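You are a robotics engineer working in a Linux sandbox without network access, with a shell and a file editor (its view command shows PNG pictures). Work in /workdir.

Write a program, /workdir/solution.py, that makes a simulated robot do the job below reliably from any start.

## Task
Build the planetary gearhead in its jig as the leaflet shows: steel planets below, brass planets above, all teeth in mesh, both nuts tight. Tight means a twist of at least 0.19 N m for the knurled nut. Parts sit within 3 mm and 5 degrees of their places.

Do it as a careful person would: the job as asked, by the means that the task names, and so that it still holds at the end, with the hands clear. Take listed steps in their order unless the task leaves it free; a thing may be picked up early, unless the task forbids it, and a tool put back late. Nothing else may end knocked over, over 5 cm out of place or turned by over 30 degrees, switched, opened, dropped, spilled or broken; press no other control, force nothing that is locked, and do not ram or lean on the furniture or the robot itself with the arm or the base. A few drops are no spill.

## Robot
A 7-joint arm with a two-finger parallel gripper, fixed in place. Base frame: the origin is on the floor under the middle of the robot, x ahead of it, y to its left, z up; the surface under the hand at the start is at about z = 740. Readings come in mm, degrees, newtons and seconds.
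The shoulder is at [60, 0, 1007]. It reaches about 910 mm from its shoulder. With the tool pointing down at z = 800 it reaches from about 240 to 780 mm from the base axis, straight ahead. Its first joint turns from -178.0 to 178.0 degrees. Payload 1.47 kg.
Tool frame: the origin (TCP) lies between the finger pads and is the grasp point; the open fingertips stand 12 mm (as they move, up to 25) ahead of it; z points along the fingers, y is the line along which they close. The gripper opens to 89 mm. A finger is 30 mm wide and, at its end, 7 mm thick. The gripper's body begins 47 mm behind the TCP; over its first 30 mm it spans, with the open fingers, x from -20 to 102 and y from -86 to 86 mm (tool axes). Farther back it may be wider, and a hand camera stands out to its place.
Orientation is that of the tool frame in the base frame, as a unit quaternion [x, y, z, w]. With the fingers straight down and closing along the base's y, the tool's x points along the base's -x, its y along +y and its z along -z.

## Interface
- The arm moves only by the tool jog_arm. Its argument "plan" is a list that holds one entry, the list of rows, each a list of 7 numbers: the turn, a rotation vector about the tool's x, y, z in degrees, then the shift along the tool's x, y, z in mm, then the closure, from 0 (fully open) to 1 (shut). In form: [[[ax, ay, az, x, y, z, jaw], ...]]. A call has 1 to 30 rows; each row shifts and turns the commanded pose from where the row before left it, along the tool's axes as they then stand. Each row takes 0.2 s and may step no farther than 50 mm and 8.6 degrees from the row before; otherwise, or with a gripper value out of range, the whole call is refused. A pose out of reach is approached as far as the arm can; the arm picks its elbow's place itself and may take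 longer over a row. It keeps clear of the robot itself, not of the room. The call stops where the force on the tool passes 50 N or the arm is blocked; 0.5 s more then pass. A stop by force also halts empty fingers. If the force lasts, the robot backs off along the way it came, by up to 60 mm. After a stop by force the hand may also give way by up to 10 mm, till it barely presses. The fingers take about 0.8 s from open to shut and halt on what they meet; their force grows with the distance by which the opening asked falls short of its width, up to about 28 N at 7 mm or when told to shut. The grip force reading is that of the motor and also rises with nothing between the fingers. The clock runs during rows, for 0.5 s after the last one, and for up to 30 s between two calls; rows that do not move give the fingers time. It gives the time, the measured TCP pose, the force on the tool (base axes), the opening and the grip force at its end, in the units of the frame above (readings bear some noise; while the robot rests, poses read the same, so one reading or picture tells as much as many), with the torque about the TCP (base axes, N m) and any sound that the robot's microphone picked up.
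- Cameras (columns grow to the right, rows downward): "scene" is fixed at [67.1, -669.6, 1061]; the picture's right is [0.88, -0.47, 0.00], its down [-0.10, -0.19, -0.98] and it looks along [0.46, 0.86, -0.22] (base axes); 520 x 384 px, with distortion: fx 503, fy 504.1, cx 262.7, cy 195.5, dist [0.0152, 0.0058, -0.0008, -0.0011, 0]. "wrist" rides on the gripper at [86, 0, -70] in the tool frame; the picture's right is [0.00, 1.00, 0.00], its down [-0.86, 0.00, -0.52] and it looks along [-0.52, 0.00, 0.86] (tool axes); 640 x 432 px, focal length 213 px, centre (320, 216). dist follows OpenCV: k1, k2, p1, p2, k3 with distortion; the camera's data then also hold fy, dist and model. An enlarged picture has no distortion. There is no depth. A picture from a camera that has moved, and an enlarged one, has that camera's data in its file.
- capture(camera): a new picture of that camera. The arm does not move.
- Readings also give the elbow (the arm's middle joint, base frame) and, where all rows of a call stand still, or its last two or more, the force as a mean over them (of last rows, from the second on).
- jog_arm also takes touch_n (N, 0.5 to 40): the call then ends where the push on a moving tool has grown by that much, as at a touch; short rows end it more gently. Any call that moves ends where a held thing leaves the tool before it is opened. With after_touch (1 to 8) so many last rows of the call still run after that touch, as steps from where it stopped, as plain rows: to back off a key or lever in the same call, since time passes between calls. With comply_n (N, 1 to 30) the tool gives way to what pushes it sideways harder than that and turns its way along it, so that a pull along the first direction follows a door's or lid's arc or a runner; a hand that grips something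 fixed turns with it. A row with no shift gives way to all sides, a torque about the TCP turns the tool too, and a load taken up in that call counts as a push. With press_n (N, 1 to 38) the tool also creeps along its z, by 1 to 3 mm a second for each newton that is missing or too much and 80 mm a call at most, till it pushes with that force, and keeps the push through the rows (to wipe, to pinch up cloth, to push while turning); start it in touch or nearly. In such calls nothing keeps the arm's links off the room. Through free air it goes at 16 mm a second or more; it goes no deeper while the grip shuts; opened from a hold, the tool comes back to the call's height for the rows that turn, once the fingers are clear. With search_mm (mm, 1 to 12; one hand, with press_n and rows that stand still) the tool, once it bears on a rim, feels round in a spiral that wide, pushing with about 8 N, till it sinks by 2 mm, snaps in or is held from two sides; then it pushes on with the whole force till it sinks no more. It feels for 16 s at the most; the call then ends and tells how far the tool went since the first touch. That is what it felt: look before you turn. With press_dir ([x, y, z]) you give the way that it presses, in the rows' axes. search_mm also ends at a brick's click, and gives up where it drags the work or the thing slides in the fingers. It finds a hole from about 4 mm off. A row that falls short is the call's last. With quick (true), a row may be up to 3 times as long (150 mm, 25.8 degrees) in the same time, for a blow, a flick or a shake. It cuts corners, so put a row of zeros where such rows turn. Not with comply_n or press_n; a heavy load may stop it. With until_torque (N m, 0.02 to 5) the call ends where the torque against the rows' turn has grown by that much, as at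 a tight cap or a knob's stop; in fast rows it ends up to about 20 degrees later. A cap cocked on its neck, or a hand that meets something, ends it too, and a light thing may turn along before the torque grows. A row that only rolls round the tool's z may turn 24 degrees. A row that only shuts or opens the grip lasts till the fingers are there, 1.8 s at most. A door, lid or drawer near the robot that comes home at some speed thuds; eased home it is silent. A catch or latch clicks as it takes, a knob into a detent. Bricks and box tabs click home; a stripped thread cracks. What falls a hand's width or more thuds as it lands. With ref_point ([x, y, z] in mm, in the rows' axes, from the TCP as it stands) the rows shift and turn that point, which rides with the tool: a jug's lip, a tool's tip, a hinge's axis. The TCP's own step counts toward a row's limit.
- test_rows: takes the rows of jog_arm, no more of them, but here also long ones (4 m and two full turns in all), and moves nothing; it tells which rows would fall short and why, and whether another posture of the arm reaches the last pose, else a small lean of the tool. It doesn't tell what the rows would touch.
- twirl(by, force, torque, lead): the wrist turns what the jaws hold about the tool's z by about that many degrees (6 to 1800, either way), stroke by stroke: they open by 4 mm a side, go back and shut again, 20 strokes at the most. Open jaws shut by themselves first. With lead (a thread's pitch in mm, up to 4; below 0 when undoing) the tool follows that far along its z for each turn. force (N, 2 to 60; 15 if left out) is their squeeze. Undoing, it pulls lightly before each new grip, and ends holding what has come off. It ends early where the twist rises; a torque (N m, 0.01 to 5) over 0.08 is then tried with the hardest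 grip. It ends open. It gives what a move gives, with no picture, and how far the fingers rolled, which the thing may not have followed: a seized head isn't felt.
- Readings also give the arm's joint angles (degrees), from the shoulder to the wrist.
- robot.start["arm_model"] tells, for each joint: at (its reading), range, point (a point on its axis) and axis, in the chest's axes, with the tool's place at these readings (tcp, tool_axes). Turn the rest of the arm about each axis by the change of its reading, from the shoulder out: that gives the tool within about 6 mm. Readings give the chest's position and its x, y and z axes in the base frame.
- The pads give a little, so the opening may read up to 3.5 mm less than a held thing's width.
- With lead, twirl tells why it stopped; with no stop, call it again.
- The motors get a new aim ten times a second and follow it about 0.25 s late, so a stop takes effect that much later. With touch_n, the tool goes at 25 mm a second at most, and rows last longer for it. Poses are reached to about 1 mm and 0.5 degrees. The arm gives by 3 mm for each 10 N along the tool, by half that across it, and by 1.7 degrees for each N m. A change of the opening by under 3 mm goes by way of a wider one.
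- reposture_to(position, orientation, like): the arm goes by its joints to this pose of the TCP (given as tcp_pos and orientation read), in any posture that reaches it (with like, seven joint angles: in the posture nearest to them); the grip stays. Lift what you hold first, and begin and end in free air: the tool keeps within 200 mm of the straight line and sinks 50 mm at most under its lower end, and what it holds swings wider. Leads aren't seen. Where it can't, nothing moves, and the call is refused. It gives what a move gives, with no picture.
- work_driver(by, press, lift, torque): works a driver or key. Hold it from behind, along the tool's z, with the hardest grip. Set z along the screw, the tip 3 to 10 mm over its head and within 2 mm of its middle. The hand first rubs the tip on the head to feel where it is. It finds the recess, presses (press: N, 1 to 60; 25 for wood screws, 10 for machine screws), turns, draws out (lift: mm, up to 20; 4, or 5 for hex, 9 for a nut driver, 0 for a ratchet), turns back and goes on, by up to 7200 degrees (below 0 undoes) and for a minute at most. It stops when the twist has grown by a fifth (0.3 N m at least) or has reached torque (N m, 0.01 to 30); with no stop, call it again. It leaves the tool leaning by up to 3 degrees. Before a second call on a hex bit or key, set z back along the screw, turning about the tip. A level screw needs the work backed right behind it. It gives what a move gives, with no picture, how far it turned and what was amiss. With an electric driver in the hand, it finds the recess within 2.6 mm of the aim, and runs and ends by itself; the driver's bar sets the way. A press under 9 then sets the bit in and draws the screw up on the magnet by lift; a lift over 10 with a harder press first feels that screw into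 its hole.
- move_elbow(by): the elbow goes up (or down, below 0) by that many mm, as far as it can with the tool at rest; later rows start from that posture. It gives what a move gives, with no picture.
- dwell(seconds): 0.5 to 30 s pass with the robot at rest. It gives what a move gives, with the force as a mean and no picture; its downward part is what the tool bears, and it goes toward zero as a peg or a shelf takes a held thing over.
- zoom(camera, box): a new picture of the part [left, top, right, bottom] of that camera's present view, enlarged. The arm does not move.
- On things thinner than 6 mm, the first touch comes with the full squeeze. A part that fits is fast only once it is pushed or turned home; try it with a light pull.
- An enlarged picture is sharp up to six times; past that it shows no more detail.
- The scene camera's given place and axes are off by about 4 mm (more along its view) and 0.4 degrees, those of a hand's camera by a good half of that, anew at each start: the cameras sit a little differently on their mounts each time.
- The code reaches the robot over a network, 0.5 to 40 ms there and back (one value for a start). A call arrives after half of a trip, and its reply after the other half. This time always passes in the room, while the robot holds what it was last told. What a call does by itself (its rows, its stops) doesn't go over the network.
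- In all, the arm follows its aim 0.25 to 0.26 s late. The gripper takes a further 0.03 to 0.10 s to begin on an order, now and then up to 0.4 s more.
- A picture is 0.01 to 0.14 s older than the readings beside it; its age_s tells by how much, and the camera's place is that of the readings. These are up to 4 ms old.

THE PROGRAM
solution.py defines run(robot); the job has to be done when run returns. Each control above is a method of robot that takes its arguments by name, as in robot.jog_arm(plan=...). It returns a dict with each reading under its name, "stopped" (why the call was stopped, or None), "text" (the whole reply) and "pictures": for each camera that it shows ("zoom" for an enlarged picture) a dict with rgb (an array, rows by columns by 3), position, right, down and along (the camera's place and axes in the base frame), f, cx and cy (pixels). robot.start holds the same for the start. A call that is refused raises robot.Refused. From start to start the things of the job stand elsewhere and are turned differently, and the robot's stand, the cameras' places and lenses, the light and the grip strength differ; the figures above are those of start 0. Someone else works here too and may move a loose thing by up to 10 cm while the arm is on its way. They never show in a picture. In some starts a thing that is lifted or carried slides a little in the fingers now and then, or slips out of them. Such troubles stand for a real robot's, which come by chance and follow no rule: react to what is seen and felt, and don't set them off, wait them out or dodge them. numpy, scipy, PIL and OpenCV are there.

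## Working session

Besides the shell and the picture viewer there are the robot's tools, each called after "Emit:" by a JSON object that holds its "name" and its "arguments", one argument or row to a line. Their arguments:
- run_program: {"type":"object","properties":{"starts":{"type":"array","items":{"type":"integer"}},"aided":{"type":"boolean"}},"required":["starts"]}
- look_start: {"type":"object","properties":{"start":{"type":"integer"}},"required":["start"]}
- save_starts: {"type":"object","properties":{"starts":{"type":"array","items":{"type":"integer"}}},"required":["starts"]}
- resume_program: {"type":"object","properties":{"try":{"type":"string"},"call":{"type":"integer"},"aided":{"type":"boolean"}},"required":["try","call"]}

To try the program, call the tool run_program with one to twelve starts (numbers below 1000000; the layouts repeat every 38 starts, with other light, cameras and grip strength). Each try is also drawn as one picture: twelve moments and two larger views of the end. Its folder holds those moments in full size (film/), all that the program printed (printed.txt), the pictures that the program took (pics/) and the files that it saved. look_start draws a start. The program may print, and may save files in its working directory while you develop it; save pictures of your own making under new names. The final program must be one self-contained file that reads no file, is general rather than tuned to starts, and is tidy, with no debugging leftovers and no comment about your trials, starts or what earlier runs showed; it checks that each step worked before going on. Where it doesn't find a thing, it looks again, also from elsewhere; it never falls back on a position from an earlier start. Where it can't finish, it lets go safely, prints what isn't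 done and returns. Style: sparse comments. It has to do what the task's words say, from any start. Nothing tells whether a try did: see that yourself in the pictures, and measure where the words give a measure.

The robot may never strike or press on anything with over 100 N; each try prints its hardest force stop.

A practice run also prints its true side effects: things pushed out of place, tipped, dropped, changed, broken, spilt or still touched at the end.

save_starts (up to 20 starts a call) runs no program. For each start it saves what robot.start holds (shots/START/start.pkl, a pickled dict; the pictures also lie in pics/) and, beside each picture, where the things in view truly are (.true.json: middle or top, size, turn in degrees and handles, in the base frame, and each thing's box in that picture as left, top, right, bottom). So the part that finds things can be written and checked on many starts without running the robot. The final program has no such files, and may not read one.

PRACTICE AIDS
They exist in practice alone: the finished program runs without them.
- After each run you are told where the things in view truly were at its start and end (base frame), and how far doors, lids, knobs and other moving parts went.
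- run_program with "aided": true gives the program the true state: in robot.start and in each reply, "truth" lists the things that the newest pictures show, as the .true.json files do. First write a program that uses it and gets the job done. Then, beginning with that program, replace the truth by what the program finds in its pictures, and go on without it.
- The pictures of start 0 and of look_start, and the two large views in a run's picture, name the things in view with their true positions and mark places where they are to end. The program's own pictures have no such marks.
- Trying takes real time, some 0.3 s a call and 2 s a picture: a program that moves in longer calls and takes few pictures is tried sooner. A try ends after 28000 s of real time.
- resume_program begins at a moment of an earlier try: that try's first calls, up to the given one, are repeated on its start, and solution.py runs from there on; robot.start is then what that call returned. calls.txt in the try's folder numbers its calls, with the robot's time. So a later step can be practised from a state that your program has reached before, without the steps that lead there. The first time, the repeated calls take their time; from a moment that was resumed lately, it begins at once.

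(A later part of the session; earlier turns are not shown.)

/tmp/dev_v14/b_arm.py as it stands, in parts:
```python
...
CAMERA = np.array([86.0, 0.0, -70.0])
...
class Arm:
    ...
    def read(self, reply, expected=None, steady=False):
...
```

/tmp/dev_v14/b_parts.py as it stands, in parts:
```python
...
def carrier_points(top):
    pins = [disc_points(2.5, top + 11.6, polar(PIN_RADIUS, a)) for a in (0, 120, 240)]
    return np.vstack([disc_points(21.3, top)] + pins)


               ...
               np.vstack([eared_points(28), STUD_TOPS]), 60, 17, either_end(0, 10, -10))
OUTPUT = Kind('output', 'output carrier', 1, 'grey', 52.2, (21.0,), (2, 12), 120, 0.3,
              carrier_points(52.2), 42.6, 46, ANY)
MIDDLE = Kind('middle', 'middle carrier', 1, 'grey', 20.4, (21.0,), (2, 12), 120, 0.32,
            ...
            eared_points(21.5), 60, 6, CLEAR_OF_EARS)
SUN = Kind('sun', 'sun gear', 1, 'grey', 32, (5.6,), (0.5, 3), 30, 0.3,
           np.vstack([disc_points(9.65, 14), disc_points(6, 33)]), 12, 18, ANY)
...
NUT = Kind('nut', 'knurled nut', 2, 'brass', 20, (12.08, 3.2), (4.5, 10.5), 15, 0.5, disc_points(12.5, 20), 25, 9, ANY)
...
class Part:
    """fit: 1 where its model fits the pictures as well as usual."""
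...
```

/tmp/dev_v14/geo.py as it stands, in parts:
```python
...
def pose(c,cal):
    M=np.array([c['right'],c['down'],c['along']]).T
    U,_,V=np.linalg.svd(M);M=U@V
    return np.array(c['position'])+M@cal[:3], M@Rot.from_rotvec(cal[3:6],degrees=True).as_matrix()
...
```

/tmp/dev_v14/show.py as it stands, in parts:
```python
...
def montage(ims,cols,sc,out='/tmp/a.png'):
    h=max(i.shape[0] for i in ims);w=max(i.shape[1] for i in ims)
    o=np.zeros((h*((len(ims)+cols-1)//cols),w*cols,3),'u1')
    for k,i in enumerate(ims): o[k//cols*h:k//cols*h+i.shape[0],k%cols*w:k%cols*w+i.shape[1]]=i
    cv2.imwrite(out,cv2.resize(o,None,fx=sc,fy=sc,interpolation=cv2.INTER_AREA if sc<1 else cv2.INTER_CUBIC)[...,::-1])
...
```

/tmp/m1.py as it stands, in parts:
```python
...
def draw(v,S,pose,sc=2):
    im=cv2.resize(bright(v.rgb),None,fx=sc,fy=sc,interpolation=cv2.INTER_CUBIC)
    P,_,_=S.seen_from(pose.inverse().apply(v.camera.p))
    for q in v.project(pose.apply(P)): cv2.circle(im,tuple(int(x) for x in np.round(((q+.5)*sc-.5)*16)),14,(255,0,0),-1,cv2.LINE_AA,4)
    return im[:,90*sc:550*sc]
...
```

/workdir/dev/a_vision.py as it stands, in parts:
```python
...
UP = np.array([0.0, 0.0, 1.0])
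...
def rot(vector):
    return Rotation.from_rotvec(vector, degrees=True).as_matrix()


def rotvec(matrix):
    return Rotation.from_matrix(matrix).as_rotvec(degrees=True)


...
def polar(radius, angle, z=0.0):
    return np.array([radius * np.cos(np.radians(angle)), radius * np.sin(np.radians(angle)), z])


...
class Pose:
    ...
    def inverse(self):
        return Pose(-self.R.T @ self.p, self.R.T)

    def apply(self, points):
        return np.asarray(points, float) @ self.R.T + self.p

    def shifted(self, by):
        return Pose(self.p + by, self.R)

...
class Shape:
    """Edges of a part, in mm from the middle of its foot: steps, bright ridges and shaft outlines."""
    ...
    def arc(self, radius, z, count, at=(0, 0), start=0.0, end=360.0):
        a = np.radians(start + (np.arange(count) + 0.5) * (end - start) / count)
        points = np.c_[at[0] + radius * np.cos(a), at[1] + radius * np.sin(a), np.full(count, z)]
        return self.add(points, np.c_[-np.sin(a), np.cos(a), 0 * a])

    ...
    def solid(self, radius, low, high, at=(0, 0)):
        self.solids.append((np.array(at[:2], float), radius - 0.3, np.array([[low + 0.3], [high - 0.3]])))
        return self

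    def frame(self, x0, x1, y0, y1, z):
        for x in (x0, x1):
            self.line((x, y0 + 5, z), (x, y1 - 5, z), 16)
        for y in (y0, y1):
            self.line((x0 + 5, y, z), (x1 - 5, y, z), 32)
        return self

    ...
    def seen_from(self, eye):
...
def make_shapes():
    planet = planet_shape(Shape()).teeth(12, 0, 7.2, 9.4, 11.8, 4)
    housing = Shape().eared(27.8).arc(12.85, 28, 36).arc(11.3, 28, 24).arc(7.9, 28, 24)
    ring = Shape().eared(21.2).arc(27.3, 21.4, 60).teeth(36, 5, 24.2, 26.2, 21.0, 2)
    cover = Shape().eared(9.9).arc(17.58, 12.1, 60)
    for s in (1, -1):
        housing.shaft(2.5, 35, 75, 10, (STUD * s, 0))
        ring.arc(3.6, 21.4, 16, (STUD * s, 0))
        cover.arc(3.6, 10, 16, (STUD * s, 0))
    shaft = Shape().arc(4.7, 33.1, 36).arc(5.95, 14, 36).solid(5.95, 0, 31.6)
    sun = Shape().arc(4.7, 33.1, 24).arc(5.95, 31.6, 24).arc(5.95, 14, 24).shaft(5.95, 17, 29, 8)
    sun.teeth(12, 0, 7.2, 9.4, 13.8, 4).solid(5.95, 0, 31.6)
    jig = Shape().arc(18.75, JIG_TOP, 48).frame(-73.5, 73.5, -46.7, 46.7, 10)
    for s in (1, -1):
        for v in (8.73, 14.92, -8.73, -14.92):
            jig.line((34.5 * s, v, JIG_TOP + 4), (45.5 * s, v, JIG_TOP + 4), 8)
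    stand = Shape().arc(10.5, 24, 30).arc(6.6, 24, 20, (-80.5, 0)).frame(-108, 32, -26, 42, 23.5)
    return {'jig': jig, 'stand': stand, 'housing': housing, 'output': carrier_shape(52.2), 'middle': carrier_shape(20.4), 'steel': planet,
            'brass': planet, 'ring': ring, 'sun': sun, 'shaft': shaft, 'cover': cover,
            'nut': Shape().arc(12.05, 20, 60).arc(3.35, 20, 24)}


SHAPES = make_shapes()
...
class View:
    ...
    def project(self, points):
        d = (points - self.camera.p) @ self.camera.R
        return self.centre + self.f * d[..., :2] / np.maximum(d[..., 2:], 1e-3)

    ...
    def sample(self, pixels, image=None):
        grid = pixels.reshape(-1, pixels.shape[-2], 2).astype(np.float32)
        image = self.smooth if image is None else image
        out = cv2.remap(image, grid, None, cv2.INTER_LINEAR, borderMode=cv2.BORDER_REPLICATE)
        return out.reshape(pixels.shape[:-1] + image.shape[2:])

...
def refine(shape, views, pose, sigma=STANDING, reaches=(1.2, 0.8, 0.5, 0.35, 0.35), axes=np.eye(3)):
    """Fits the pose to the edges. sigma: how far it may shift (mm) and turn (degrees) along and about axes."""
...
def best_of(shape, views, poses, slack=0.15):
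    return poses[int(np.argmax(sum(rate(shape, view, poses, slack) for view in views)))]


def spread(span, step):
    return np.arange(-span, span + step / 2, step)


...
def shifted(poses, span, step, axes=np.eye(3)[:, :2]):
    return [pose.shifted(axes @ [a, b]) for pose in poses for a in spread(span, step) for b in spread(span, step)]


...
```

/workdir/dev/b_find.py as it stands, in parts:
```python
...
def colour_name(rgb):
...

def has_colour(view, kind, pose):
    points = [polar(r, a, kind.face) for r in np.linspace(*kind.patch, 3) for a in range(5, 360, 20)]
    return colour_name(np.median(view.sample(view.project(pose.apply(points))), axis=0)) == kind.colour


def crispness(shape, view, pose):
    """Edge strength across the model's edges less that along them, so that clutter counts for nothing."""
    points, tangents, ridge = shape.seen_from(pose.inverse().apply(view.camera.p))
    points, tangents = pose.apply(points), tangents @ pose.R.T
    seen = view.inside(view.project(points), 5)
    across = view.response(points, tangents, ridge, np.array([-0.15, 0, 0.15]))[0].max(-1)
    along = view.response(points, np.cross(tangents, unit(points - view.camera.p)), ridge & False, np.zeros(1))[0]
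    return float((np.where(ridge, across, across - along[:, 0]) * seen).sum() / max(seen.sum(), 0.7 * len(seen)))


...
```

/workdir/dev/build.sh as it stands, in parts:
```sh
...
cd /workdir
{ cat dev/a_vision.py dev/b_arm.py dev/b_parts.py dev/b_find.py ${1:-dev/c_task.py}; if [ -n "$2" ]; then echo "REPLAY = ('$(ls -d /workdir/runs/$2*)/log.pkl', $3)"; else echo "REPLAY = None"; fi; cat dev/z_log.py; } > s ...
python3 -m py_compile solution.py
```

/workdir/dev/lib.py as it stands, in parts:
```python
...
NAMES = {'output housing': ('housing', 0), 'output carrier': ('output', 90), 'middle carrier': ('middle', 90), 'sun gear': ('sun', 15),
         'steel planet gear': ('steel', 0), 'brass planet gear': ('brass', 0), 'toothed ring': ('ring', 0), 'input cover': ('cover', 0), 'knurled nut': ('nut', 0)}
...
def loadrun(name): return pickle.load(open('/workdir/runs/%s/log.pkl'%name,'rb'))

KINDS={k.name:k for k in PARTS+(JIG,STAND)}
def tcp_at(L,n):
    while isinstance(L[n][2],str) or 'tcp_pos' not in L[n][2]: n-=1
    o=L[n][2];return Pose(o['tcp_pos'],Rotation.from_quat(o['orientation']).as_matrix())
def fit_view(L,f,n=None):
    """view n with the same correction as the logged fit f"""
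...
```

View /tmp/a.png

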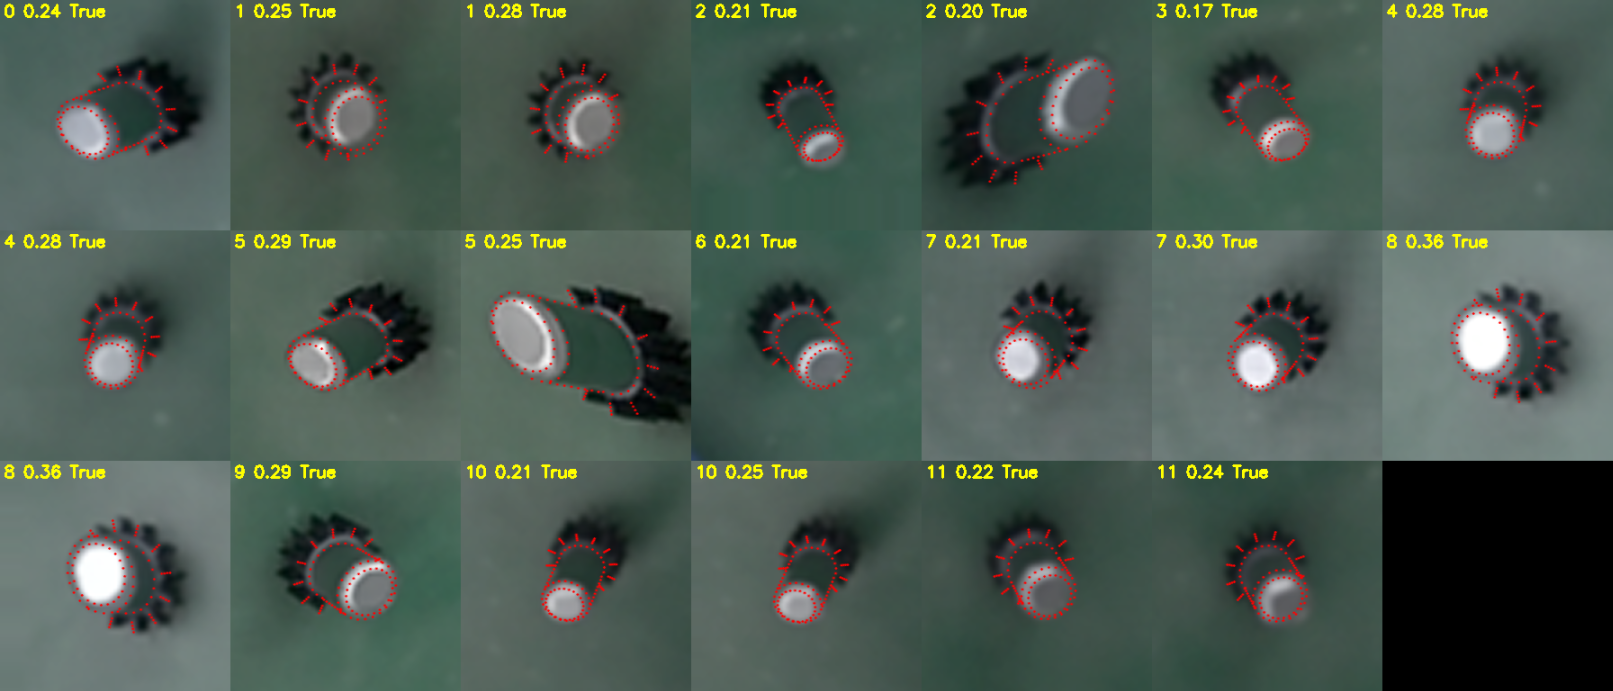

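```bash
cd /workdir; python3 - <<'E'
s=open('dev/b_find.py').read()
old=s[s.index("def has_colour("):s.index("def crispness(")]
new='''def colour_at(view, points):
    return np.median(view.sample(view.project(points)), axis=0)


def has_colour(view, kind, pose):
    face = [polar(r, a, kind.face) for r in np.linspace(*kind.patch, 3) for a in range(5, 360, 20)]
    colour = colour_at(view, pose.apply(face))
    if kind is SUN:
        gear = SHAPES['gear'].seen_from(pose.inverse().apply(view.camera.p))[0]
        if colour_at(view, pose.apply(gear)).sum() > 0.45 * colour.sum():
            return False
    return colour_name(colour) == kind.colour


'''
s=s.replace(old,new)
open('dev/b_find.py','w').write(s)
s=open('dev/a_vision.py').read()
s=s.replace("'shaft': shaft,","'shaft': shaft,\n            'gear': Shape().arc(7.8, 12, 36).arc(8.2, 5, 36).solid(6.3, 0, 33).solid(8.0, 0, 12),")
open('dev/a_vision.py','w').write(s)
s=open('dev/b_parts.py').read()
s=s.replace("32, (5.6,), (0.5, 3), 30, 0.3,","32.5, (5.2,), (0.5, 3), 30, 0.27,").replace("120, 0.3,\n              carrier_points(52.2)","120, 0.3,\n              carrier_points(52.2)").replace("(21.0,)","(21.3,)")
open('dev/b_parts.py','w').write(s)
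E
(python3 /tmp/e.py /tmp/a.png 0 1 2 3 4 5 > /tmp/e1.txt &  python3 /tmp/e.py /tmp/b.png 6 7 8 9 10 11 > /tmp/e2.txt; wait); cat /tmp/e1.txt /tmp/e2.txt
```

```text
0 30s 82 17 nut 1.30 jig 1.27(-1) out 1.18 sta 1.18(-1) hou 1.17 rin 1.15 nut 1.13 cov 1.03(4) ste 0.97 mid 0.95 bra 0.95 sun 0.91 bra 0.89 bra 0.76 ste 0.74(4) rin 0.67 ste 0.65
    false sun 0.63 ste 0.54 hou 0.51
1 23s 71 17 jig 1.44(-1) ste 1.37 ste 1.19 cov 1.18 rin 1.11 sta 1.08(-1) rin 1.05 out 1.05 ste 1.03 sun 1.00 hou 0.96 nut 0.92 mid 0.92 bra 0.87 nut 0.80 bra 0.62 bra 0.62
    false hou 0.79 mid 0.69 ste 0.64 ste 0.61 mid 0.60 out 0.51 ste 0.51
2 32s 86 17 jig 1.31(-1) bra 1.24 rin 1.19 nut 1.18 nut 1.18 sta 1.16(-1) hou 1.14 out 1.11 ste 0.99 ste 0.96 bra 0.93 mid 0.92 bra 0.90 rin 0.89 ste 0.88 cov 0.81 sun 0.74
    false sun 0.63 out 0.63 ste 0.63 ste 0.61 nut 0.61 nut 0.59 mid 0.53 ste 0.52 ste 0.52
3 27s 71 17 jig 1.39(-1) nut 1.26 sta 1.22(-1) bra 1.08 rin 1.01 ste 0.98(4) out 0.97 ste 0.93(4) mid 0.92 cov 0.91 nut 0.89 hou 0.82(5) ste 0.74(5) rin 0.73 bra 0.73(5) sun 0.57 bra 0.52(4)
    false hou 0.70 nut 0.57 nut 0.56 sun 0.56 mid 0.52 mid 0.52 ste 0.52 ste 0.51
4 30s 70 17 ste 1.39 jig 1.37(-1) ste 1.36 sta 1.14(-1) rin 1.05 sun 1.05 mid 1.03(5) cov 0.97 rin 0.96 out 0.89(4) hou 0.89 ste 0.88(5) nut 0.79 nut 0.74 bra 0.72 bra 0.71 bra 0.67
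    false hou 0.76 ste 0.69 out 0.67 ste 0.54 mid 0.53 mid 0.51
5 29s 64 17 jig 1.43(-1) hou 1.24 bra 1.19 sta 1.09(-1) cov 1.08 bra 1.07 nut 1.02 out 1.01(5) bra 0.98 rin 0.95 ste 0.92 mid 0.91 rin 0.90 ste 0.86(4) sun 0.78 ste 0.75(5) nut 0.74(4)
    false hou 0.71 mid 0.65 mid 0.63 mid 0.60 ste 0.59 ste 0.54
6 28s 70 17 jig 1.38(-1) nut 1.25 bra 1.21 ste 1.09 cov 1.08 mid 1.06 out 1.01 hou 1.00 rin 0.98 sta 0.94(-1) ste 0.94 nut 0.92 sun 0.85 rin 0.82 ste 0.76 bra 0.75 bra 0.57
    false out 0.55 hou 0.54 sun 0.54 sun 0.52 hou 0.51
7 23s 76 17 jig 1.36(-1) hou 1.29 rin 1.14 ste 1.07 cov 1.06 ste 1.05 sun 1.04 out 0.98 sta 0.88(-1) rin 0.78 bra 0.76 nut 0.75 nut 0.74 ste 0.73 bra 0.70 mid 0.68 bra 0.59
    false hou 0.85 ste 0.55
  second pass nut
8 33s 74 17 ste 1.44 sun 1.32(4) out 1.17(5) jig 1.14(-1) rin 1.10 rin 1.09 bra 1.09 hou 1.03 ste 0.89 sta 0.88(-1) cov 0.86 nut 0.81 bra 0.80 nut 0.75(154) bra 0.67 mid 0.62(8) ste 0.56(4)
    false nut 0.81 nut 0.73 nut 0.65 hou 0.64 nut 0.62 nut 0.60 ste 0.57 ste 0.51 ste 0.51
9 28s 59 17 jig 1.49(-1) ste 1.33 sta 1.15(-1) rin 1.05 mid 1.00 bra 0.94 rin 0.94 out 0.93 nut 0.93 sun 0.93 ste 0.92 bra 0.90 bra 0.85 nut 0.83 ste 0.77 cov 0.74 hou 0.74
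    false mid 0.77 sun 0.62 out 0.56 ste 0.55
  second pass nut
10 31s 76 17 ste 1.45 jig 1.32(-1) nut 1.24 sta 1.13(-1) rin 1.11 bra 1.08 bra 0.97 mid 0.92 out 0.92 sun 0.91 cov 0.87 bra 0.82 rin 0.75 ste 0.68 hou 0.64 nut 0.61(7) ste 0.55
    false nut 1.23 nut 1.22 hou 0.72 sun 0.60 out 0.57 sun 0.56 nut 0.55 out 0.53 mid 0.52 nut 0.52 nut 0.52 nut 0.52 ste 0.52 mid 0.51 nut 0.51 out 0.50 ste 0.50
11 29s 66 17 cov 1.15 rin 1.09 jig 1.01(-1) nut 0.89 mid 0.89 sta 0.87(-1) sun 0.87(5) rin 0.85 ste 0.79 ste 0.78 nut 0.77 hou 0.73(6) bra 0.65 ste 0.65 bra 0.64 out 0.63(4) bra 0.62
    false hou 0.75 out 0.59 sun 0.55 ste 0.54
```

```bash
cd /workdir; for s in 1 6 9; do echo start $s; grep "insert\|twirl\|nut t\|nut p" runs/014_start$s/printed.txt | cut -c1-150; done
```

```text
start 1
[54] insert housing -0.18 [-0.31  0.01 -0.18] [-0.4 -0.4 -2.3] : the force on the tool changed b
[75] insert output -0.11 [-0.4   1.08 -0.11] [-1.  -0.8 -0.2] : the force on the tool changed b
[96] insert steel -0.47 [ 0.24  0.18 -0.47] [-0.4 -1.3  1.4]  the force on the tool changed by
[121] insert steel 0.42 [ 0.53 -0.21  0.42] [-0.5  0.9  0.4]  the force on the tool changed by
[145] insert steel 9.97 [ 0.14 -0.7   9.97] [ 0.4  1.1 -0.6]  the force on the tool changed by
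[146] insert steel 0.09 [-0.24 -0.45  0.09] [-1.41  0.66  4.79] 
[172] insert ring -0.09 [-0.34  0.03 -0.09] [-0.2  0.1 -2.2] : the force on the tool changed b
start 6
[54] insert housing 0.27 [ 0.7  -0.16  0.27] [-0.1  0.  -1.7]  the force on the tool changed by
[75] insert output 40.99 [ 0.75 -0.5  40.99] [-0.4  0.3 -1.5]  the force on the tool changed by
[76] insert output 3.39 [ 0.96 -0.31  3.39] [-0.01 -0.07 -1.25] 
[97] insert steel 8.43 [ 0.15 -0.12  8.43] [-0.1  0.1 -0.3]  the force on the tool changed by
[98] insert steel -1.79 [-0.86 -0.19 -1.79] [-1.49 -0.3   4.35] 
[123] insert steel 8.55 [0.72 0.52 8.55] [ 0.   0.1 -0.1]  the force on the tool changed by
[124] insert steel 8.04 [1.79 1.12 8.04] [-0.39  0.16  6.36] 
[125] insert steel -3.46 [ 0.29 -0.88 -3.46] [-0.81 -0.2   5.29]  it sank and bears again, or is h
[167] insert steel 8.98 [ 0.67 -0.1   8.98] [-0.8 -0.6  0.8]  the force on the tool changed by
[168] insert steel 7.7 [ 0.31 -0.36  7.7 ] [-1.86  0.    5.94] 
[169] insert steel -2.03 [-0.56 -0.12 -2.03] [-2.    0.07  4.98]  it sank and bears again, or is h
[193] insert ring -0.02 [-0.02  0.51 -0.02] [ 0.9  0.4 -2.1] : the force on the tool changed b
[214] insert middle 10.47 [ 1.23  0.8  10.47] [-0.3  0.9 -0.9]  the force on the tool changed by
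[215] insert middle 8.57 [2.71 1.79 8.57] [-0.18  0.62  4.97] 
[216] insert middle 1.29 [2.16 2.57 1.29] [-0.54  1.56  4.11]  it sank and bears again, or is h
[239] insert brass 8.93 [ 1.23 -0.32  8.93] [-0.9  0.3 -0.1]  the force on the tool changed by
[240] insert brass 5.92 [ 3.08 -0.36  5.92] [ 0.02 -0.29  5.58] 
[241] insert brass 4.72 [ 4.16 -0.4   4.72] [1.94 1.01 6.74] 
[242] insert brass 4.72 [ 4.16 -0.17  4.72] [0.07 0.25 6.87] 
[249] insert brass 6.77 [ 0.86 -0.14  6.77] [ 0.1 -0.2  0.3]  the force on the tool changed by
[250] insert brass 4.97 [3.26 0.55 4.97] [0.5  0.3  5.64] 
[251] insert brass 4.58 [3.12 1.14 4.58] [2.07 0.86 6.91] 
[252] insert brass 4.47 [3.48 0.98 4.47] [1.07 0.27 6.94] 
[258] insert brass 6.28 [0.73 0.21 6.28] [-0.3  0.1  0.7]  the force on the tool changed by
[259] insert brass 4.99 [3.27 0.83 4.99] [0.28 0.28 5.91] 
[260] insert brass 4.11 [5.87 0.52 4.11] [1.33 1.54 6.94] 
[261] insert brass 4.0 [6.3  0.89 4.  ] [0.14 0.09 7.05] 
[286] insert brass 9.32 [ 1.21 -0.9   9.32] [-0.7  1.  -0.4]  the force on the tool changed by
[287] insert brass 7.32 [ 1.84 -1.18  7.32] [-0.99 -0.34  5.63] 
[288] insert brass 3.12 [ 1.8  -1.16  3.12] [0.64 1.8  6.73] 
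[310] insert brass 9.07 [0.6  1.56 9.07] [ 0.  -0.3  0.4]  the force on the tool changed by
[311] insert brass 8.87 [0.67 2.38 8.87] [-1.37  0.05  6.1 ] 
[312] insert brass 8.37 [-0.56  1.76  8.37] [-0.55 -0.03  6.79] 
[313] insert brass 8.27 [-0.68  1.82  8.27] [0.17 0.44 6.7 ] 
[319] insert brass 10.87 [ 0.48  0.84 10.87] [0.5 0.2 0. ]  the force on the tool changed by
[320] insert brass 8.68 [0.4  3.79 8.68] [-0.9   0.93  5.9 ] 
[321] insert brass 8.37 [0.36 4.07 8.37] [-0.62  0.22  6.88] 
[322] insert brass 8.17 [0.45 4.25 8.17] [-0.44 -0.96  6.97] 
[329] insert brass 13.28 [ 2.02 -0.72 13.28] [ 0.1 -1.   0.9]  the force on the tool changed by
[330] insert brass 12.88 [ 2.83  0.03 12.88] [-0.34  0.    6.27] 
[331] insert brass 9.17 [-1.46  0.32  9.17] [-0.85  0.17  6.72] 
[332] insert brass 8.47 [-3.43  1.6   8.47] [-1.77  0.42  6.26] 
[373] insert brass 9.55 [2.07 0.02 9.55] [ 1.1  0.  -0.2]  the force on the tool changed by
[374] insert brass 8.82 [3.85 0.04 8.82] [-0.18  0.09  5.96] 
[375] insert brass -2.76 [ 2.43 -2.24 -2.76] [-0.04  0.04  6.39]  it sank and bears again, or is h
[400] insert ring 17.82 [ 0.2   0.51 17.82] [ 0.1  0.4 -1.7] : the force on the tool changed b
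[401] insert ring 17.13 [-0.28  0.5  17.13] [-0.87 -0.02  3.95] 
[402] insert ring 0.23 [-0.    0.02  0.23] [-0.75 -1.25  3.5 ]  it sank and bears again, or is h
[427] insert sun 11.6 [ 1.12  0.91 11.6 ] [-0.7  0.4 -0.2]  the force on the tool changed by
[428] insert sun 11.4 [ 2.12  1.12 11.4 ] [-1.06 -0.1   6.03] 
[429] insert sun 11.2 [ 1.57  1.67 11.2 ] [-0.07 -0.06  6.63] 
[430] insert sun 11.2 [ 1.58  1.77 11.2 ] [ 0.09 -0.79  6.59] 
[436] insert sun 10.6 [ 1.94 -0.04 10.6 ] [-0.4  0.   0.4]  the force on the tool changed by
[437] insert sun 10.3 [ 2.68 -0.06 10.3 ] [-0.87 -0.02  5.89] 
[438] insert sun 10.31 [ 3.82 -0.52 10.31] [-0.1  -0.13  6.71] 
[439] insert sun 10.3 [ 3.62 -0.66 10.3 ] [0.47 0.86 6.63] 
[445] insert sun 10.59 [ 1.73  0.45 10.59] [0.3 0.6 0.2]  the force on the tool changed by
[446] insert sun 10.39 [ 2.63  0.48 10.39] [-0.62 -0.13  5.84] 
[447] insert sun 10.08 [ 3.43 -0.06 10.08] [-0.52  0.12  6.61] 
[448] insert sun 10.08 [ 3.25 -0.3  10.08] [0.42 1.05 6.76] 
[456] insert sun 10.69 [ 1.99  0.08 10.69] [ 0.  -0.4  1.2]  the force on the tool changed by
[457] insert sun 10.09 [ 3.08  0.   10.09] [-0.44  0.12  6.1 ] 
[458] insert sun 9.89 [ 5.25 -5.47  9.89] [-0.82  0.33  6.84] 
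[459] insert sun 9.88 [ 5.03 -5.22  9.88] [ 0.02 -0.85  6.59] 
start 9
[72] insert housing 0.2 [-0.03 -0.13  0.2 ] [ 0.2  0.5 -2.2] : the force on the tool changed b
[93] insert output 41.78 [ 0.36  0.04 41.78] [-0.5 -1.5 -1. ]  the force on the tool changed by
[94] insert output 15.68 [-0.64 -0.16 15.68] [-0.61  0.24  0.25] 
[95] insert output -0.52 [-1.24  1.38 -0.52] [-1.32  0.63  4.96] 
[119] insert steel -0.19 [-0.02  0.37 -0.19] [-0.5  0.1 -0.1]  the force on the tool changed by
[158] insert steel -0.36 [ 0.4   0.56 -0.36] [ 0.1 -0.8  1.3]  the force on the tool changed by
[182] insert steel 8.49 [-0.35  0.31  8.49] [0.1 0.4 1.1]  the force on the tool changed by
[183] insert steel -0.97 [-0.47  0.08 -0.97] [-1.2   0.16  4.84] 
[207] insert ring 0.11 [-0.04  0.42  0.11] [-0.6  0.3 -0.4] : the force on the tool changed b
[232] insert middle -0.16 [ 0.52 -0.06 -0.16] [-0.2 -0.1  0.5]  the force on the tool changed by
[253] insert brass -0.64 [ 1.36  0.34 -0.64] [0.1 0.8 0.6]  the force on the tool changed by
[276] insert brass -0.46 [-0.1   0.02 -0.46] [-0.3 -0.6  1.3]  the force on the tool changed by
[298] insert brass 10.63 [ 0.02  0.5  10.63] [-0.5 -0.7  0.6]  the force on the tool changed by
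[299] insert brass -0.16 [-1.82  0.29 -0.16] [-1.77  0.33  3.85] 
[323] insert ring -0.35 [-0.09  0.52 -0.35] [ 0.5 -0.4 -3. ] : the force on the tool changed b
[344] insert sun 11.41 [ 0.99  0.19 11.41] [0.5 0.3 1.2]  the force on the tool changed by
[345] insert sun 11.21 [ 2.32  0.26 11.21] [-1.25 -0.21  5.92] 
[346] insert sun 0.23 [-1.75  1.56  0.23] [-0.39 -0.46  5.53]  it sank and bears again, or is h
[368] insert cover -0.73 [ 0.37  0.69 -0.73] [0.3 0.5 0.2] : the force on the tool changed b
[392] nut touch 58.36 [-0.48 -0.05 -8.64] [-0.3  0.5  0.5]
[393] nut press 58.36 [-0.51 -0.05 -8.64] [-1.2  -0.22  4.06]
[395] twirl [ -1.62   1.41 -11.71] 37.8 ['fingers rolled: 1060.0', 'strokes: 7']
[397] twirl [ -0.92   1.   -13.32] 37.8 ['fingers rolled: 910.0', 'strokes: 6']
[399] twirl [ -1.22   0.04 -13.54] 37.8 ['fingers rolled: 419.0', 'strokes: 7']
[401] twirl [ -0.56  -0.2  -13.14] 37.8 ['fingers rolled: 123.0', 'strokes: 4', 'stopped: the twist at the wrist rose to the torque asked for']
[442] nut touch 58.82 [-0.51  0.3  -8.18] [ 0.2  0.4 -0.6]
[443] nut press 58.82 [-0.45  0.24 -8.18] [-1.19  0.04  4.26]
[445] twirl [  0.38   1.42 -11.38] 37.8 ['fingers rolled: 1060.0', 'strokes: 7']
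[447] twirl [  0.28   1.48 -14.07] 37.8 ['fingers rolled: 900.0', 'strokes: 6']
[449] twirl [ -0.68   0.87 -15.28] 37.8 ['fingers rolled: 209.0', 'strokes: 4', 'stopped: it turns too hard, or the strokes slip, at about 0.25 N m']
```

```bash
cd /workdir
cat >> dev/b_find.py <<'E'
class Hold:
    """How a part sits between the fingers. pose is in the tool's frame.

    One picture tells depth poorly, so depth is taken from the moment of the grip unless the part has slid since.
    """

    def __init__(self, part, view, width):
        self.kind, self.width = part.kind, width
        self.shape = SHAPES['shaft'] if part.kind is SUN else part.kind.shape
        self.spin = 0.01 if part.kind in (SUN, NUT) else 5
        pose = self.fit(view, [part.pose], 1.6, False)
        self.pose, self.crisp = view.tool.inverse() * pose, crispness(self.shape, view, pose)
        self.bias = self.fit(view, [pose], 0, True).inverse() * pose

    def fit(self, view, poses, span, free):
        pose = best_of(self.shape, [view], shifted(poses, span, 0.4, view.tool.R[:, :2]), 0.16)
        sigma = (50, 50, 3, 0.5, 4, self.spin) if free else (50, 50, 0.02, 0.3, 0.3, self.spin)
        return refine(self.shape, [view], pose, sigma, (0.8, 0.5, 0.35, 0.35), view.tool.R)[0]

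    def update(self, view):
        """Measures anew; returns by how many degrees the part has tipped, or 90 if it cannot be made out."""
        old = view.tool * self.pose
        pose = self.fit(view, [old], 1.2, False)
        crisp = crispness(self.shape, view, pose)
        if np.linalg.norm(pose.p - old.p) > 0.4 or crisp < 0.7 * self.crisp:
            middle = Pose(old.apply(UP * self.kind.face))
            tipped = [middle * Pose([0, 0, 0], rot(a * view.tool.R[:, 1])) * middle.inverse() * old
                      for a in spread(24, 8)]
            tries = [self.fit(view, poses, 4.0, True) for poses in ([old], tipped)]
            fits = [crispness(self.shape, view, p) * w for p, w in zip(tries, (1.0, 0.9))]
            pose, crisp = tries[int(np.argmax(fits))] * self.bias, max(fits)
        if crisp < 0.5 * self.crisp:
            return 90.0
        self.pose = view.tool.inverse() * pose
        return Pose(pose.p, old.R.T @ pose.R).tilt


E
python3 - <<'E'
s=open('/workdir/dev/b_find.py').read()
s=s.replace("\n\n\n\nclass Hold","\n\n\nclass Hold")
open('/workdir/dev/b_find.py','w').write(s)
E
cat > /tmp/k.py <<'E'
exec(open('/workdir/dev/lib.py').read())
import sys
cam=Pose([85.63,0,-70],rot([-24.39,-24.39,87.56]))
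for run in sys.argv[1:]:
    L,F=loadrun(run);last=None
    for f in F:
        if f[0]=='before': before=Pose(f[5],f[6]);bf=f
        if f[0]=='hand':
            v=fit_view(L,f);K=KINDS[f[1]];t=time.time()
            st=L[0][2];off=np.array(st['pictures']['wrist']['position'])-tcp_at(L,0).apply(CAMERA)
            v.tool=v.told.shifted(-off)*cam.inverse()
            if last=='before':
                seed=Pose(f[5],f[6])
                if K is SUN:
                    T0=tcp_at(L,f[2]-2);seed=v.tool*T0.inverse()*before
                H=Hold(Part(K,seed),v,10);p0=H.pose
                print(run[-1],f[2],f[1],'ref',H.pose.p,'was',(v.tool.inverse()*seed).p,'crisp %.2f'%H.crisp,'bias',H.bias.p,'%.1f'%H.bias.tilt)
            else:
                r=H.update(v)
                c=[t for t in L[f[2]][2]['truth'] if t['name'] in NAMES and NAMES[t['name']][0]==f[1]]
                T=tcp_at(L,f[2]);tr=min(c,key=lambda t:np.linalg.norm(np.array(t['centre'])-T.p))
                print('      ',f[2],'slide',H.pose.p-p0.p,rotvec(H.pose.R@p0.R.T),'r %.1f'%r,'crisp %.2f'%crispness(H.shape,v,v.tool*H.pose),'true tilt',tr['tilt'],'%.1fs'%(time.time()-t))
        last=f[0]
E
python3 /tmp/k.py 014_start6 014_start0
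```

```text
6 48 housing ref [ 0.07  0.04 37.66] was [ 0.08  0.03 37.67] crisp 0.38 bias [-0.3   0.   -0.18] 0.3
       50 slide [0.19 0.11 0.  ] [-0.17  0.18  0.14] r 0.3 crisp 0.36 true tilt 0 0.1s
6 71 output ref [ 0.72  0.06 69.38] was [ 0.26 -0.03 69.39] crisp 0.42 bias [-0.14 -0.57 -0.36] 0.3
       73 slide [ 0.34 -0.24  0.15] [ 0.3   0.3  -1.91] r 0.4 crisp 0.39 true tilt 1 1.8s
6 93 steel ref [-2.53  0.07 29.57] was [-2.5   0.08 29.57] crisp 0.64 bias [ 0.27 -0.09  0.3 ] 0.0
       95 slide [0.03 0.01 0.  ] [-0.09  0.14  0.12] r 0.2 crisp 0.62 true tilt 0 0.0s
6 118 steel ref [-2.07  0.27 29.01] was [-2.03  0.27 29.01] crisp 0.58 bias [0.9 0.2 0.9] 0.0
       120 slide [-1.12 -0.1  -0.26] [ 0.11 -0.59  0.45] r 0.6 crisp 0.32 true tilt 1 0.7s
6 144 steel ref [-2.76  0.2  31.63] was [-2.73  0.2  31.63] crisp 0.45 bias [0.48 0.12 0.96] 1.0
       146 slide [0.03 0.01 0.  ] [-0.01  0.03 -0.  ] r 0.0 crisp 0.48 true tilt 0 0.0s
6 162 steel ref [-5.88  0.15 29.35] was [-5.83  0.14 29.35] crisp 0.64 bias [0.6  0.16 0.57] 0.2
       164 slide [-0.11 -0.01 -1.14] [0.11 0.09 0.09] r 0.1 crisp 0.61 true tilt 0 0.8s
6 189 ring ref [ 0.49  0.05 26.42] was [ 0.47  0.05 26.42] crisp 0.50 bias [-0.16 -0.07 -0.14] 0.1
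       191 slide [-0.03  0.03  0.01] [0.08 0.05 0.07] r 0.1 crisp 0.54 true tilt 0 0.1s
6 210 middle ref [-0.62  0.04 39.37] was [-0.82 -0.03 39.38] crisp 0.43 bias [ 0.24  0.64 -0.72] 0.2
       212 slide [-0.36  0.   -0.01] [ 0.04 -0.55  0.11] r 0.5 crisp 0.39 true tilt 1 0.1s
6 235 brass ref [ 0.03  0.17 29.53] was [ 0.07  0.17 29.53] crisp 0.60 bias [0.36 0.08 0.38] 0.1
       237 slide [0.04 0.   0.  ] [-0.02  0.14  0.03] r 0.1 crisp 0.68 true tilt 0 0.0s
       246 slide [-1.96  0.06 -1.14] [  0.03 -18.07  -0.19] r 18.2 crisp 0.42 true tilt 17 0.7s
       256 slide [-1.98  0.06 -1.15] [  0.06 -18.24  -0.38] r 0.2 crisp 0.43 true tilt 19 0.0s
       266 slide [-1.91  0.05 -1.16] [  0.15 -18.4   -0.11] r 0.2 crisp 0.44 true tilt 20 0.0s
6 282 brass ref [ 0.19  0.01 29.81] was [ 0.22 -0.   29.81] crisp 0.59 bias [ 0.19 -0.16  0.25] 0.2
       284 slide [0.05 0.03 0.  ] [-0.15  0.09  0.11] r 0.2 crisp 0.69 true tilt 1 0.0s
6 306 brass ref [-0.09  0.16 29.  ] was [-0.05  0.17 29.  ] crisp 0.50 bias [ 0.44 -0.14  0.47] 0.1
       308 slide [ 0.04 -0.    0.  ] [ 0.06  0.15 -0.24] r 0.2 crisp 0.59 true tilt 1 0.0s
       317 slide [-0.07 -0.02 -0.  ] [ 0.24 -0.23 -0.15] r 0.4 crisp 0.54 true tilt 2 0.0s
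       326 slide [-0.16 -0.05 -0.  ] [ 0.41 -0.67 -0.2 ] r 0.5 crisp 0.59 true tilt 1 0.0s
6 351 brass ref [-0.35  0.13 29.26] was [-0.31  0.14 29.26] crisp 0.42 bias [ 0.4  -0.11  0.52] 0.3
       353 slide [ 0.03  0.03 -0.  ] [-0.06 -0.01 -0.04] r 0.1 crisp 0.41 true tilt 1 0.0s
6 369 brass ref [-5.26  0.16 29.14] was [-5.21  0.16 29.14] crisp 0.58 bias [ 0.6  -0.18  0.59] 0.2
       371 slide [ 0.02 -0.    0.  ] [-0.01  0.08 -0.  ] r 0.1 crisp 0.62 true tilt 0 0.0s
6 394 ring ref [ 0.29  0.03 27.59] was [ 0.29  0.03 27.6 ] crisp 0.45 bias [-0.21  0.15 -0.22] 0.2
       396 slide [ 0.02 -0.07 -0.01] [-0.17  0.01 -0.21] r 0.2 crisp 0.48 true tilt 0 0.1s
6 422 sun ref [-0.42  0.26 42.79] was [-0.57 -0.55 42.79] crisp 0.31 bias [-0.72 -1.17  0.57] 3.9
       424 slide [-1.01  0.41  0.79] [-0.86 -1.22  0.02] r 1.5 crisp 0.30 true tilt 1 0.5s
       434 slide [-3.88  0.72  1.8 ] [-1.35 -1.94  0.08] r 0.9 crisp 0.32 true tilt 3 0.5s
       443 slide [-3.82  0.62  1.81] [-1.3  -1.91  0.08] r 0.1 crisp 0.31 true tilt 2 0.0s
       452 slide [-1.51  0.68  1.81] [-2.19  1.95  0.23] r 4.0 crisp 0.38 true tilt 2 0.5s
       464 slide [-0.28  0.9   1.23] [-2.57  4.21  0.47] r 2.3 crisp 0.37 true tilt 1 0.5s
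6 480 sun ref [ 0.53  0.12 43.09] was [-0.03 -0.13 43.09] crisp 0.35 bias [-0.2   0.32  0.8 ] 3.1
0 50 housing ref [-0.12 -0.02 38.56] was [-0.13 -0.02 38.56] crisp 0.34 bias [ 0.12 -0.    0.08] 0.1
       52 slide [0.03 0.13 0.01] [-0.2   0.21 -0.49] r 0.3 crisp 0.37 true tilt 1 0.1s
0 75 output ref [ 0.21  0.01 69.69] was [-0.29 -0.08 69.68] crisp 0.41 bias [-0.06 -0.05  0.07] 0.1
       77 slide [0.21 0.18 0.  ] [-0.19  0.16  0.03] r 0.3 crisp 0.43 true tilt 1 0.1s
0 96 steel ref [ 3.26  0.23 29.31] was [ 3.31  0.22 29.31] crisp 0.51 bias [ 0.7  -0.19  0.71] 0.4
       98 slide [ 0.05 -0.01  0.  ] [ 0.08  0.23 -0.04] r 0.2 crisp 0.68 true tilt 1 0.0s
0 118 steel ref [-1.95  0.2  29.43] was [-1.9   0.2  29.43] crisp 0.54 bias [0.92 0.23 0.91] 0.2
       120 slide [0.06 0.   0.  ] [ 0.02  0.01 -0.07] r 0.0 crisp 0.57 true tilt 0 0.0s
0 140 steel ref [-6.31  0.06 28.65] was [-6.27  0.03 28.65] crisp 0.66 bias [0.17 0.8  0.73] 0.3
       142 slide [-0.03  0.01  0.  ] [-0.04 -0.   -0.07] r 0.0 crisp 0.53 true tilt 1 0.0s
0 163 ring ref [ 0.46  0.03 27.29] was [ 0.46  0.03 27.29] crisp 0.50 bias [ 0.06 -0.04  0.05] 0.0
       165 slide [0.02 0.02 0.01] [-0.08  0.13  0.02] r 0.2 crisp 0.55 true tilt 0 0.1s
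0 185 middle ref [-0.23  0.02 38.94] was [-0.66 -0.01 38.95] crisp 0.42 bias [-0.33 -0.16 -0.28] 0.3
       187 slide [ 0.08  0.06 -0.01] [-0.08  0.16  0.11] r 0.2 crisp 0.44 true tilt 0 0.1s
0 208 brass ref [-3.32  0.15 30.28] was [-3.3   0.14 30.28] crisp 0.47 bias [ 0.59 -0.13  0.57] 0.2
       210 slide [0.02 0.01 0.  ] [-0.06  0.14 -0.07] r 0.2 crisp 0.60 true tilt 1 0.0s
0 232 brass ref [-5.81  0.12 29.86] was [-5.77  0.13 29.86] crisp 0.60 bias [ 0.57 -0.15  0.56] 0.1
       234 slide [ 0.03 -0.    0.  ] [ 0.03  0.08 -0.06] r 0.1 crisp 0.64 true tilt 0 0.0s
0 257 brass ref [-5.65  0.17 29.1 ] was [-5.61  0.18 29.1 ] crisp 0.63 bias [ 0.79 -0.21  0.72] 0.4
       259 slide [0.01 0.01 0.  ] [-0.02  0.05 -0.04] r 0.1 crisp 0.57 true tilt 0 0.0s
0 280 ring ref [ 0.59  0.08 26.73] was [ 0.59  0.09 26.74] crisp 0.44 bias [-0.24 -0.21 -0.26] 0.2
       282 slide [-0.01  0.06 -0.  ] [ 0.06  0.08 -0.06] r 0.1 crisp 0.46 true tilt 0 0.1s
0 301 sun ref [ 0.15  0.18 43.26] was [ 0.14  0.07 43.26] crisp 0.35 bias [0.29 0.18 2.07] 4.8
       303 slide [0.03 0.03 0.  ] [ 0.01  0.03 -0.  ] r 0.0 crisp 0.32 true tilt 0 0.0s
0 327 cover ref [ 0.48  0.11 23.39] was [ 0.48  0.11 23.4 ] crisp 0.50 bias [-0.14 -0.   -0.13] 0.1
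       329 slide [-0.08  0.02  0.01] [-0.09 -0.06 -0.11] r 0.1 crisp 0.53 true tilt 0 0.1s
0 348 nut ref [ 0.25  0.2  34.82] was [ 0.28  0.2  34.82] crisp 0.56 bias [-0.12  0.04 -0.11] 0.0
       350 slide [-0.02 -0.01 -0.  ] [ 0.   -0.02  0.  ] r 0.0 crisp 0.57 true tilt 0 0.0s
0 376 nut ref [ 0.38  0.01 33.74] was [ 0.4  -0.   33.74] crisp 0.53 bias [-0.02  0.01 -0.03] 0.0
       378 slide [-0.01  0.02  0.  ] [-0.02 -0.02 -0.  ] r 0.0 crisp 0.55 true tilt 0 0.0s
```

```bash
cd /workdir; cat > /tmp/k2.py <<'E'
exec(open('/tmp/m1.py').read().split("if __name__")[0])
import sys
cam=Pose([85.63,0,-70],rot([-24.39,-24.39,87.56]));ims=[]
L,F=loadrun('014_start6');last=None
for f in F:
        if f[0]=='before': before=Pose(f[5],f[6]);bf=f
        if f[0]=='hand' and f[2] in (118,120,71,73,422,424,434,452):
            v=fit_view(L,f);K=KINDS[f[1]];t=time.time()
            st=L[0][2];off=np.array(st['pictures']['wrist']['position'])-tcp_at(L,0).apply(CAMERA)
            v.tool=v.told.shifted(-off)*cam.inverse()
            if last=='before':
                seed=Pose(f[5],f[6])
                if K is SUN:
                    T0=tcp_at(L,f[2]-2);seed=v.tool*T0.inverse()*before
                H=Hold(Part(K,seed),v,10);p0=H.pose
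            else: H.update(v)
            ims.append(draw(v,H.shape,v.tool*H.pose))
        last=f[0]
montage(ims,4,.45)
E
python3 /tmp/k2.py
```

```text
(no output)
```

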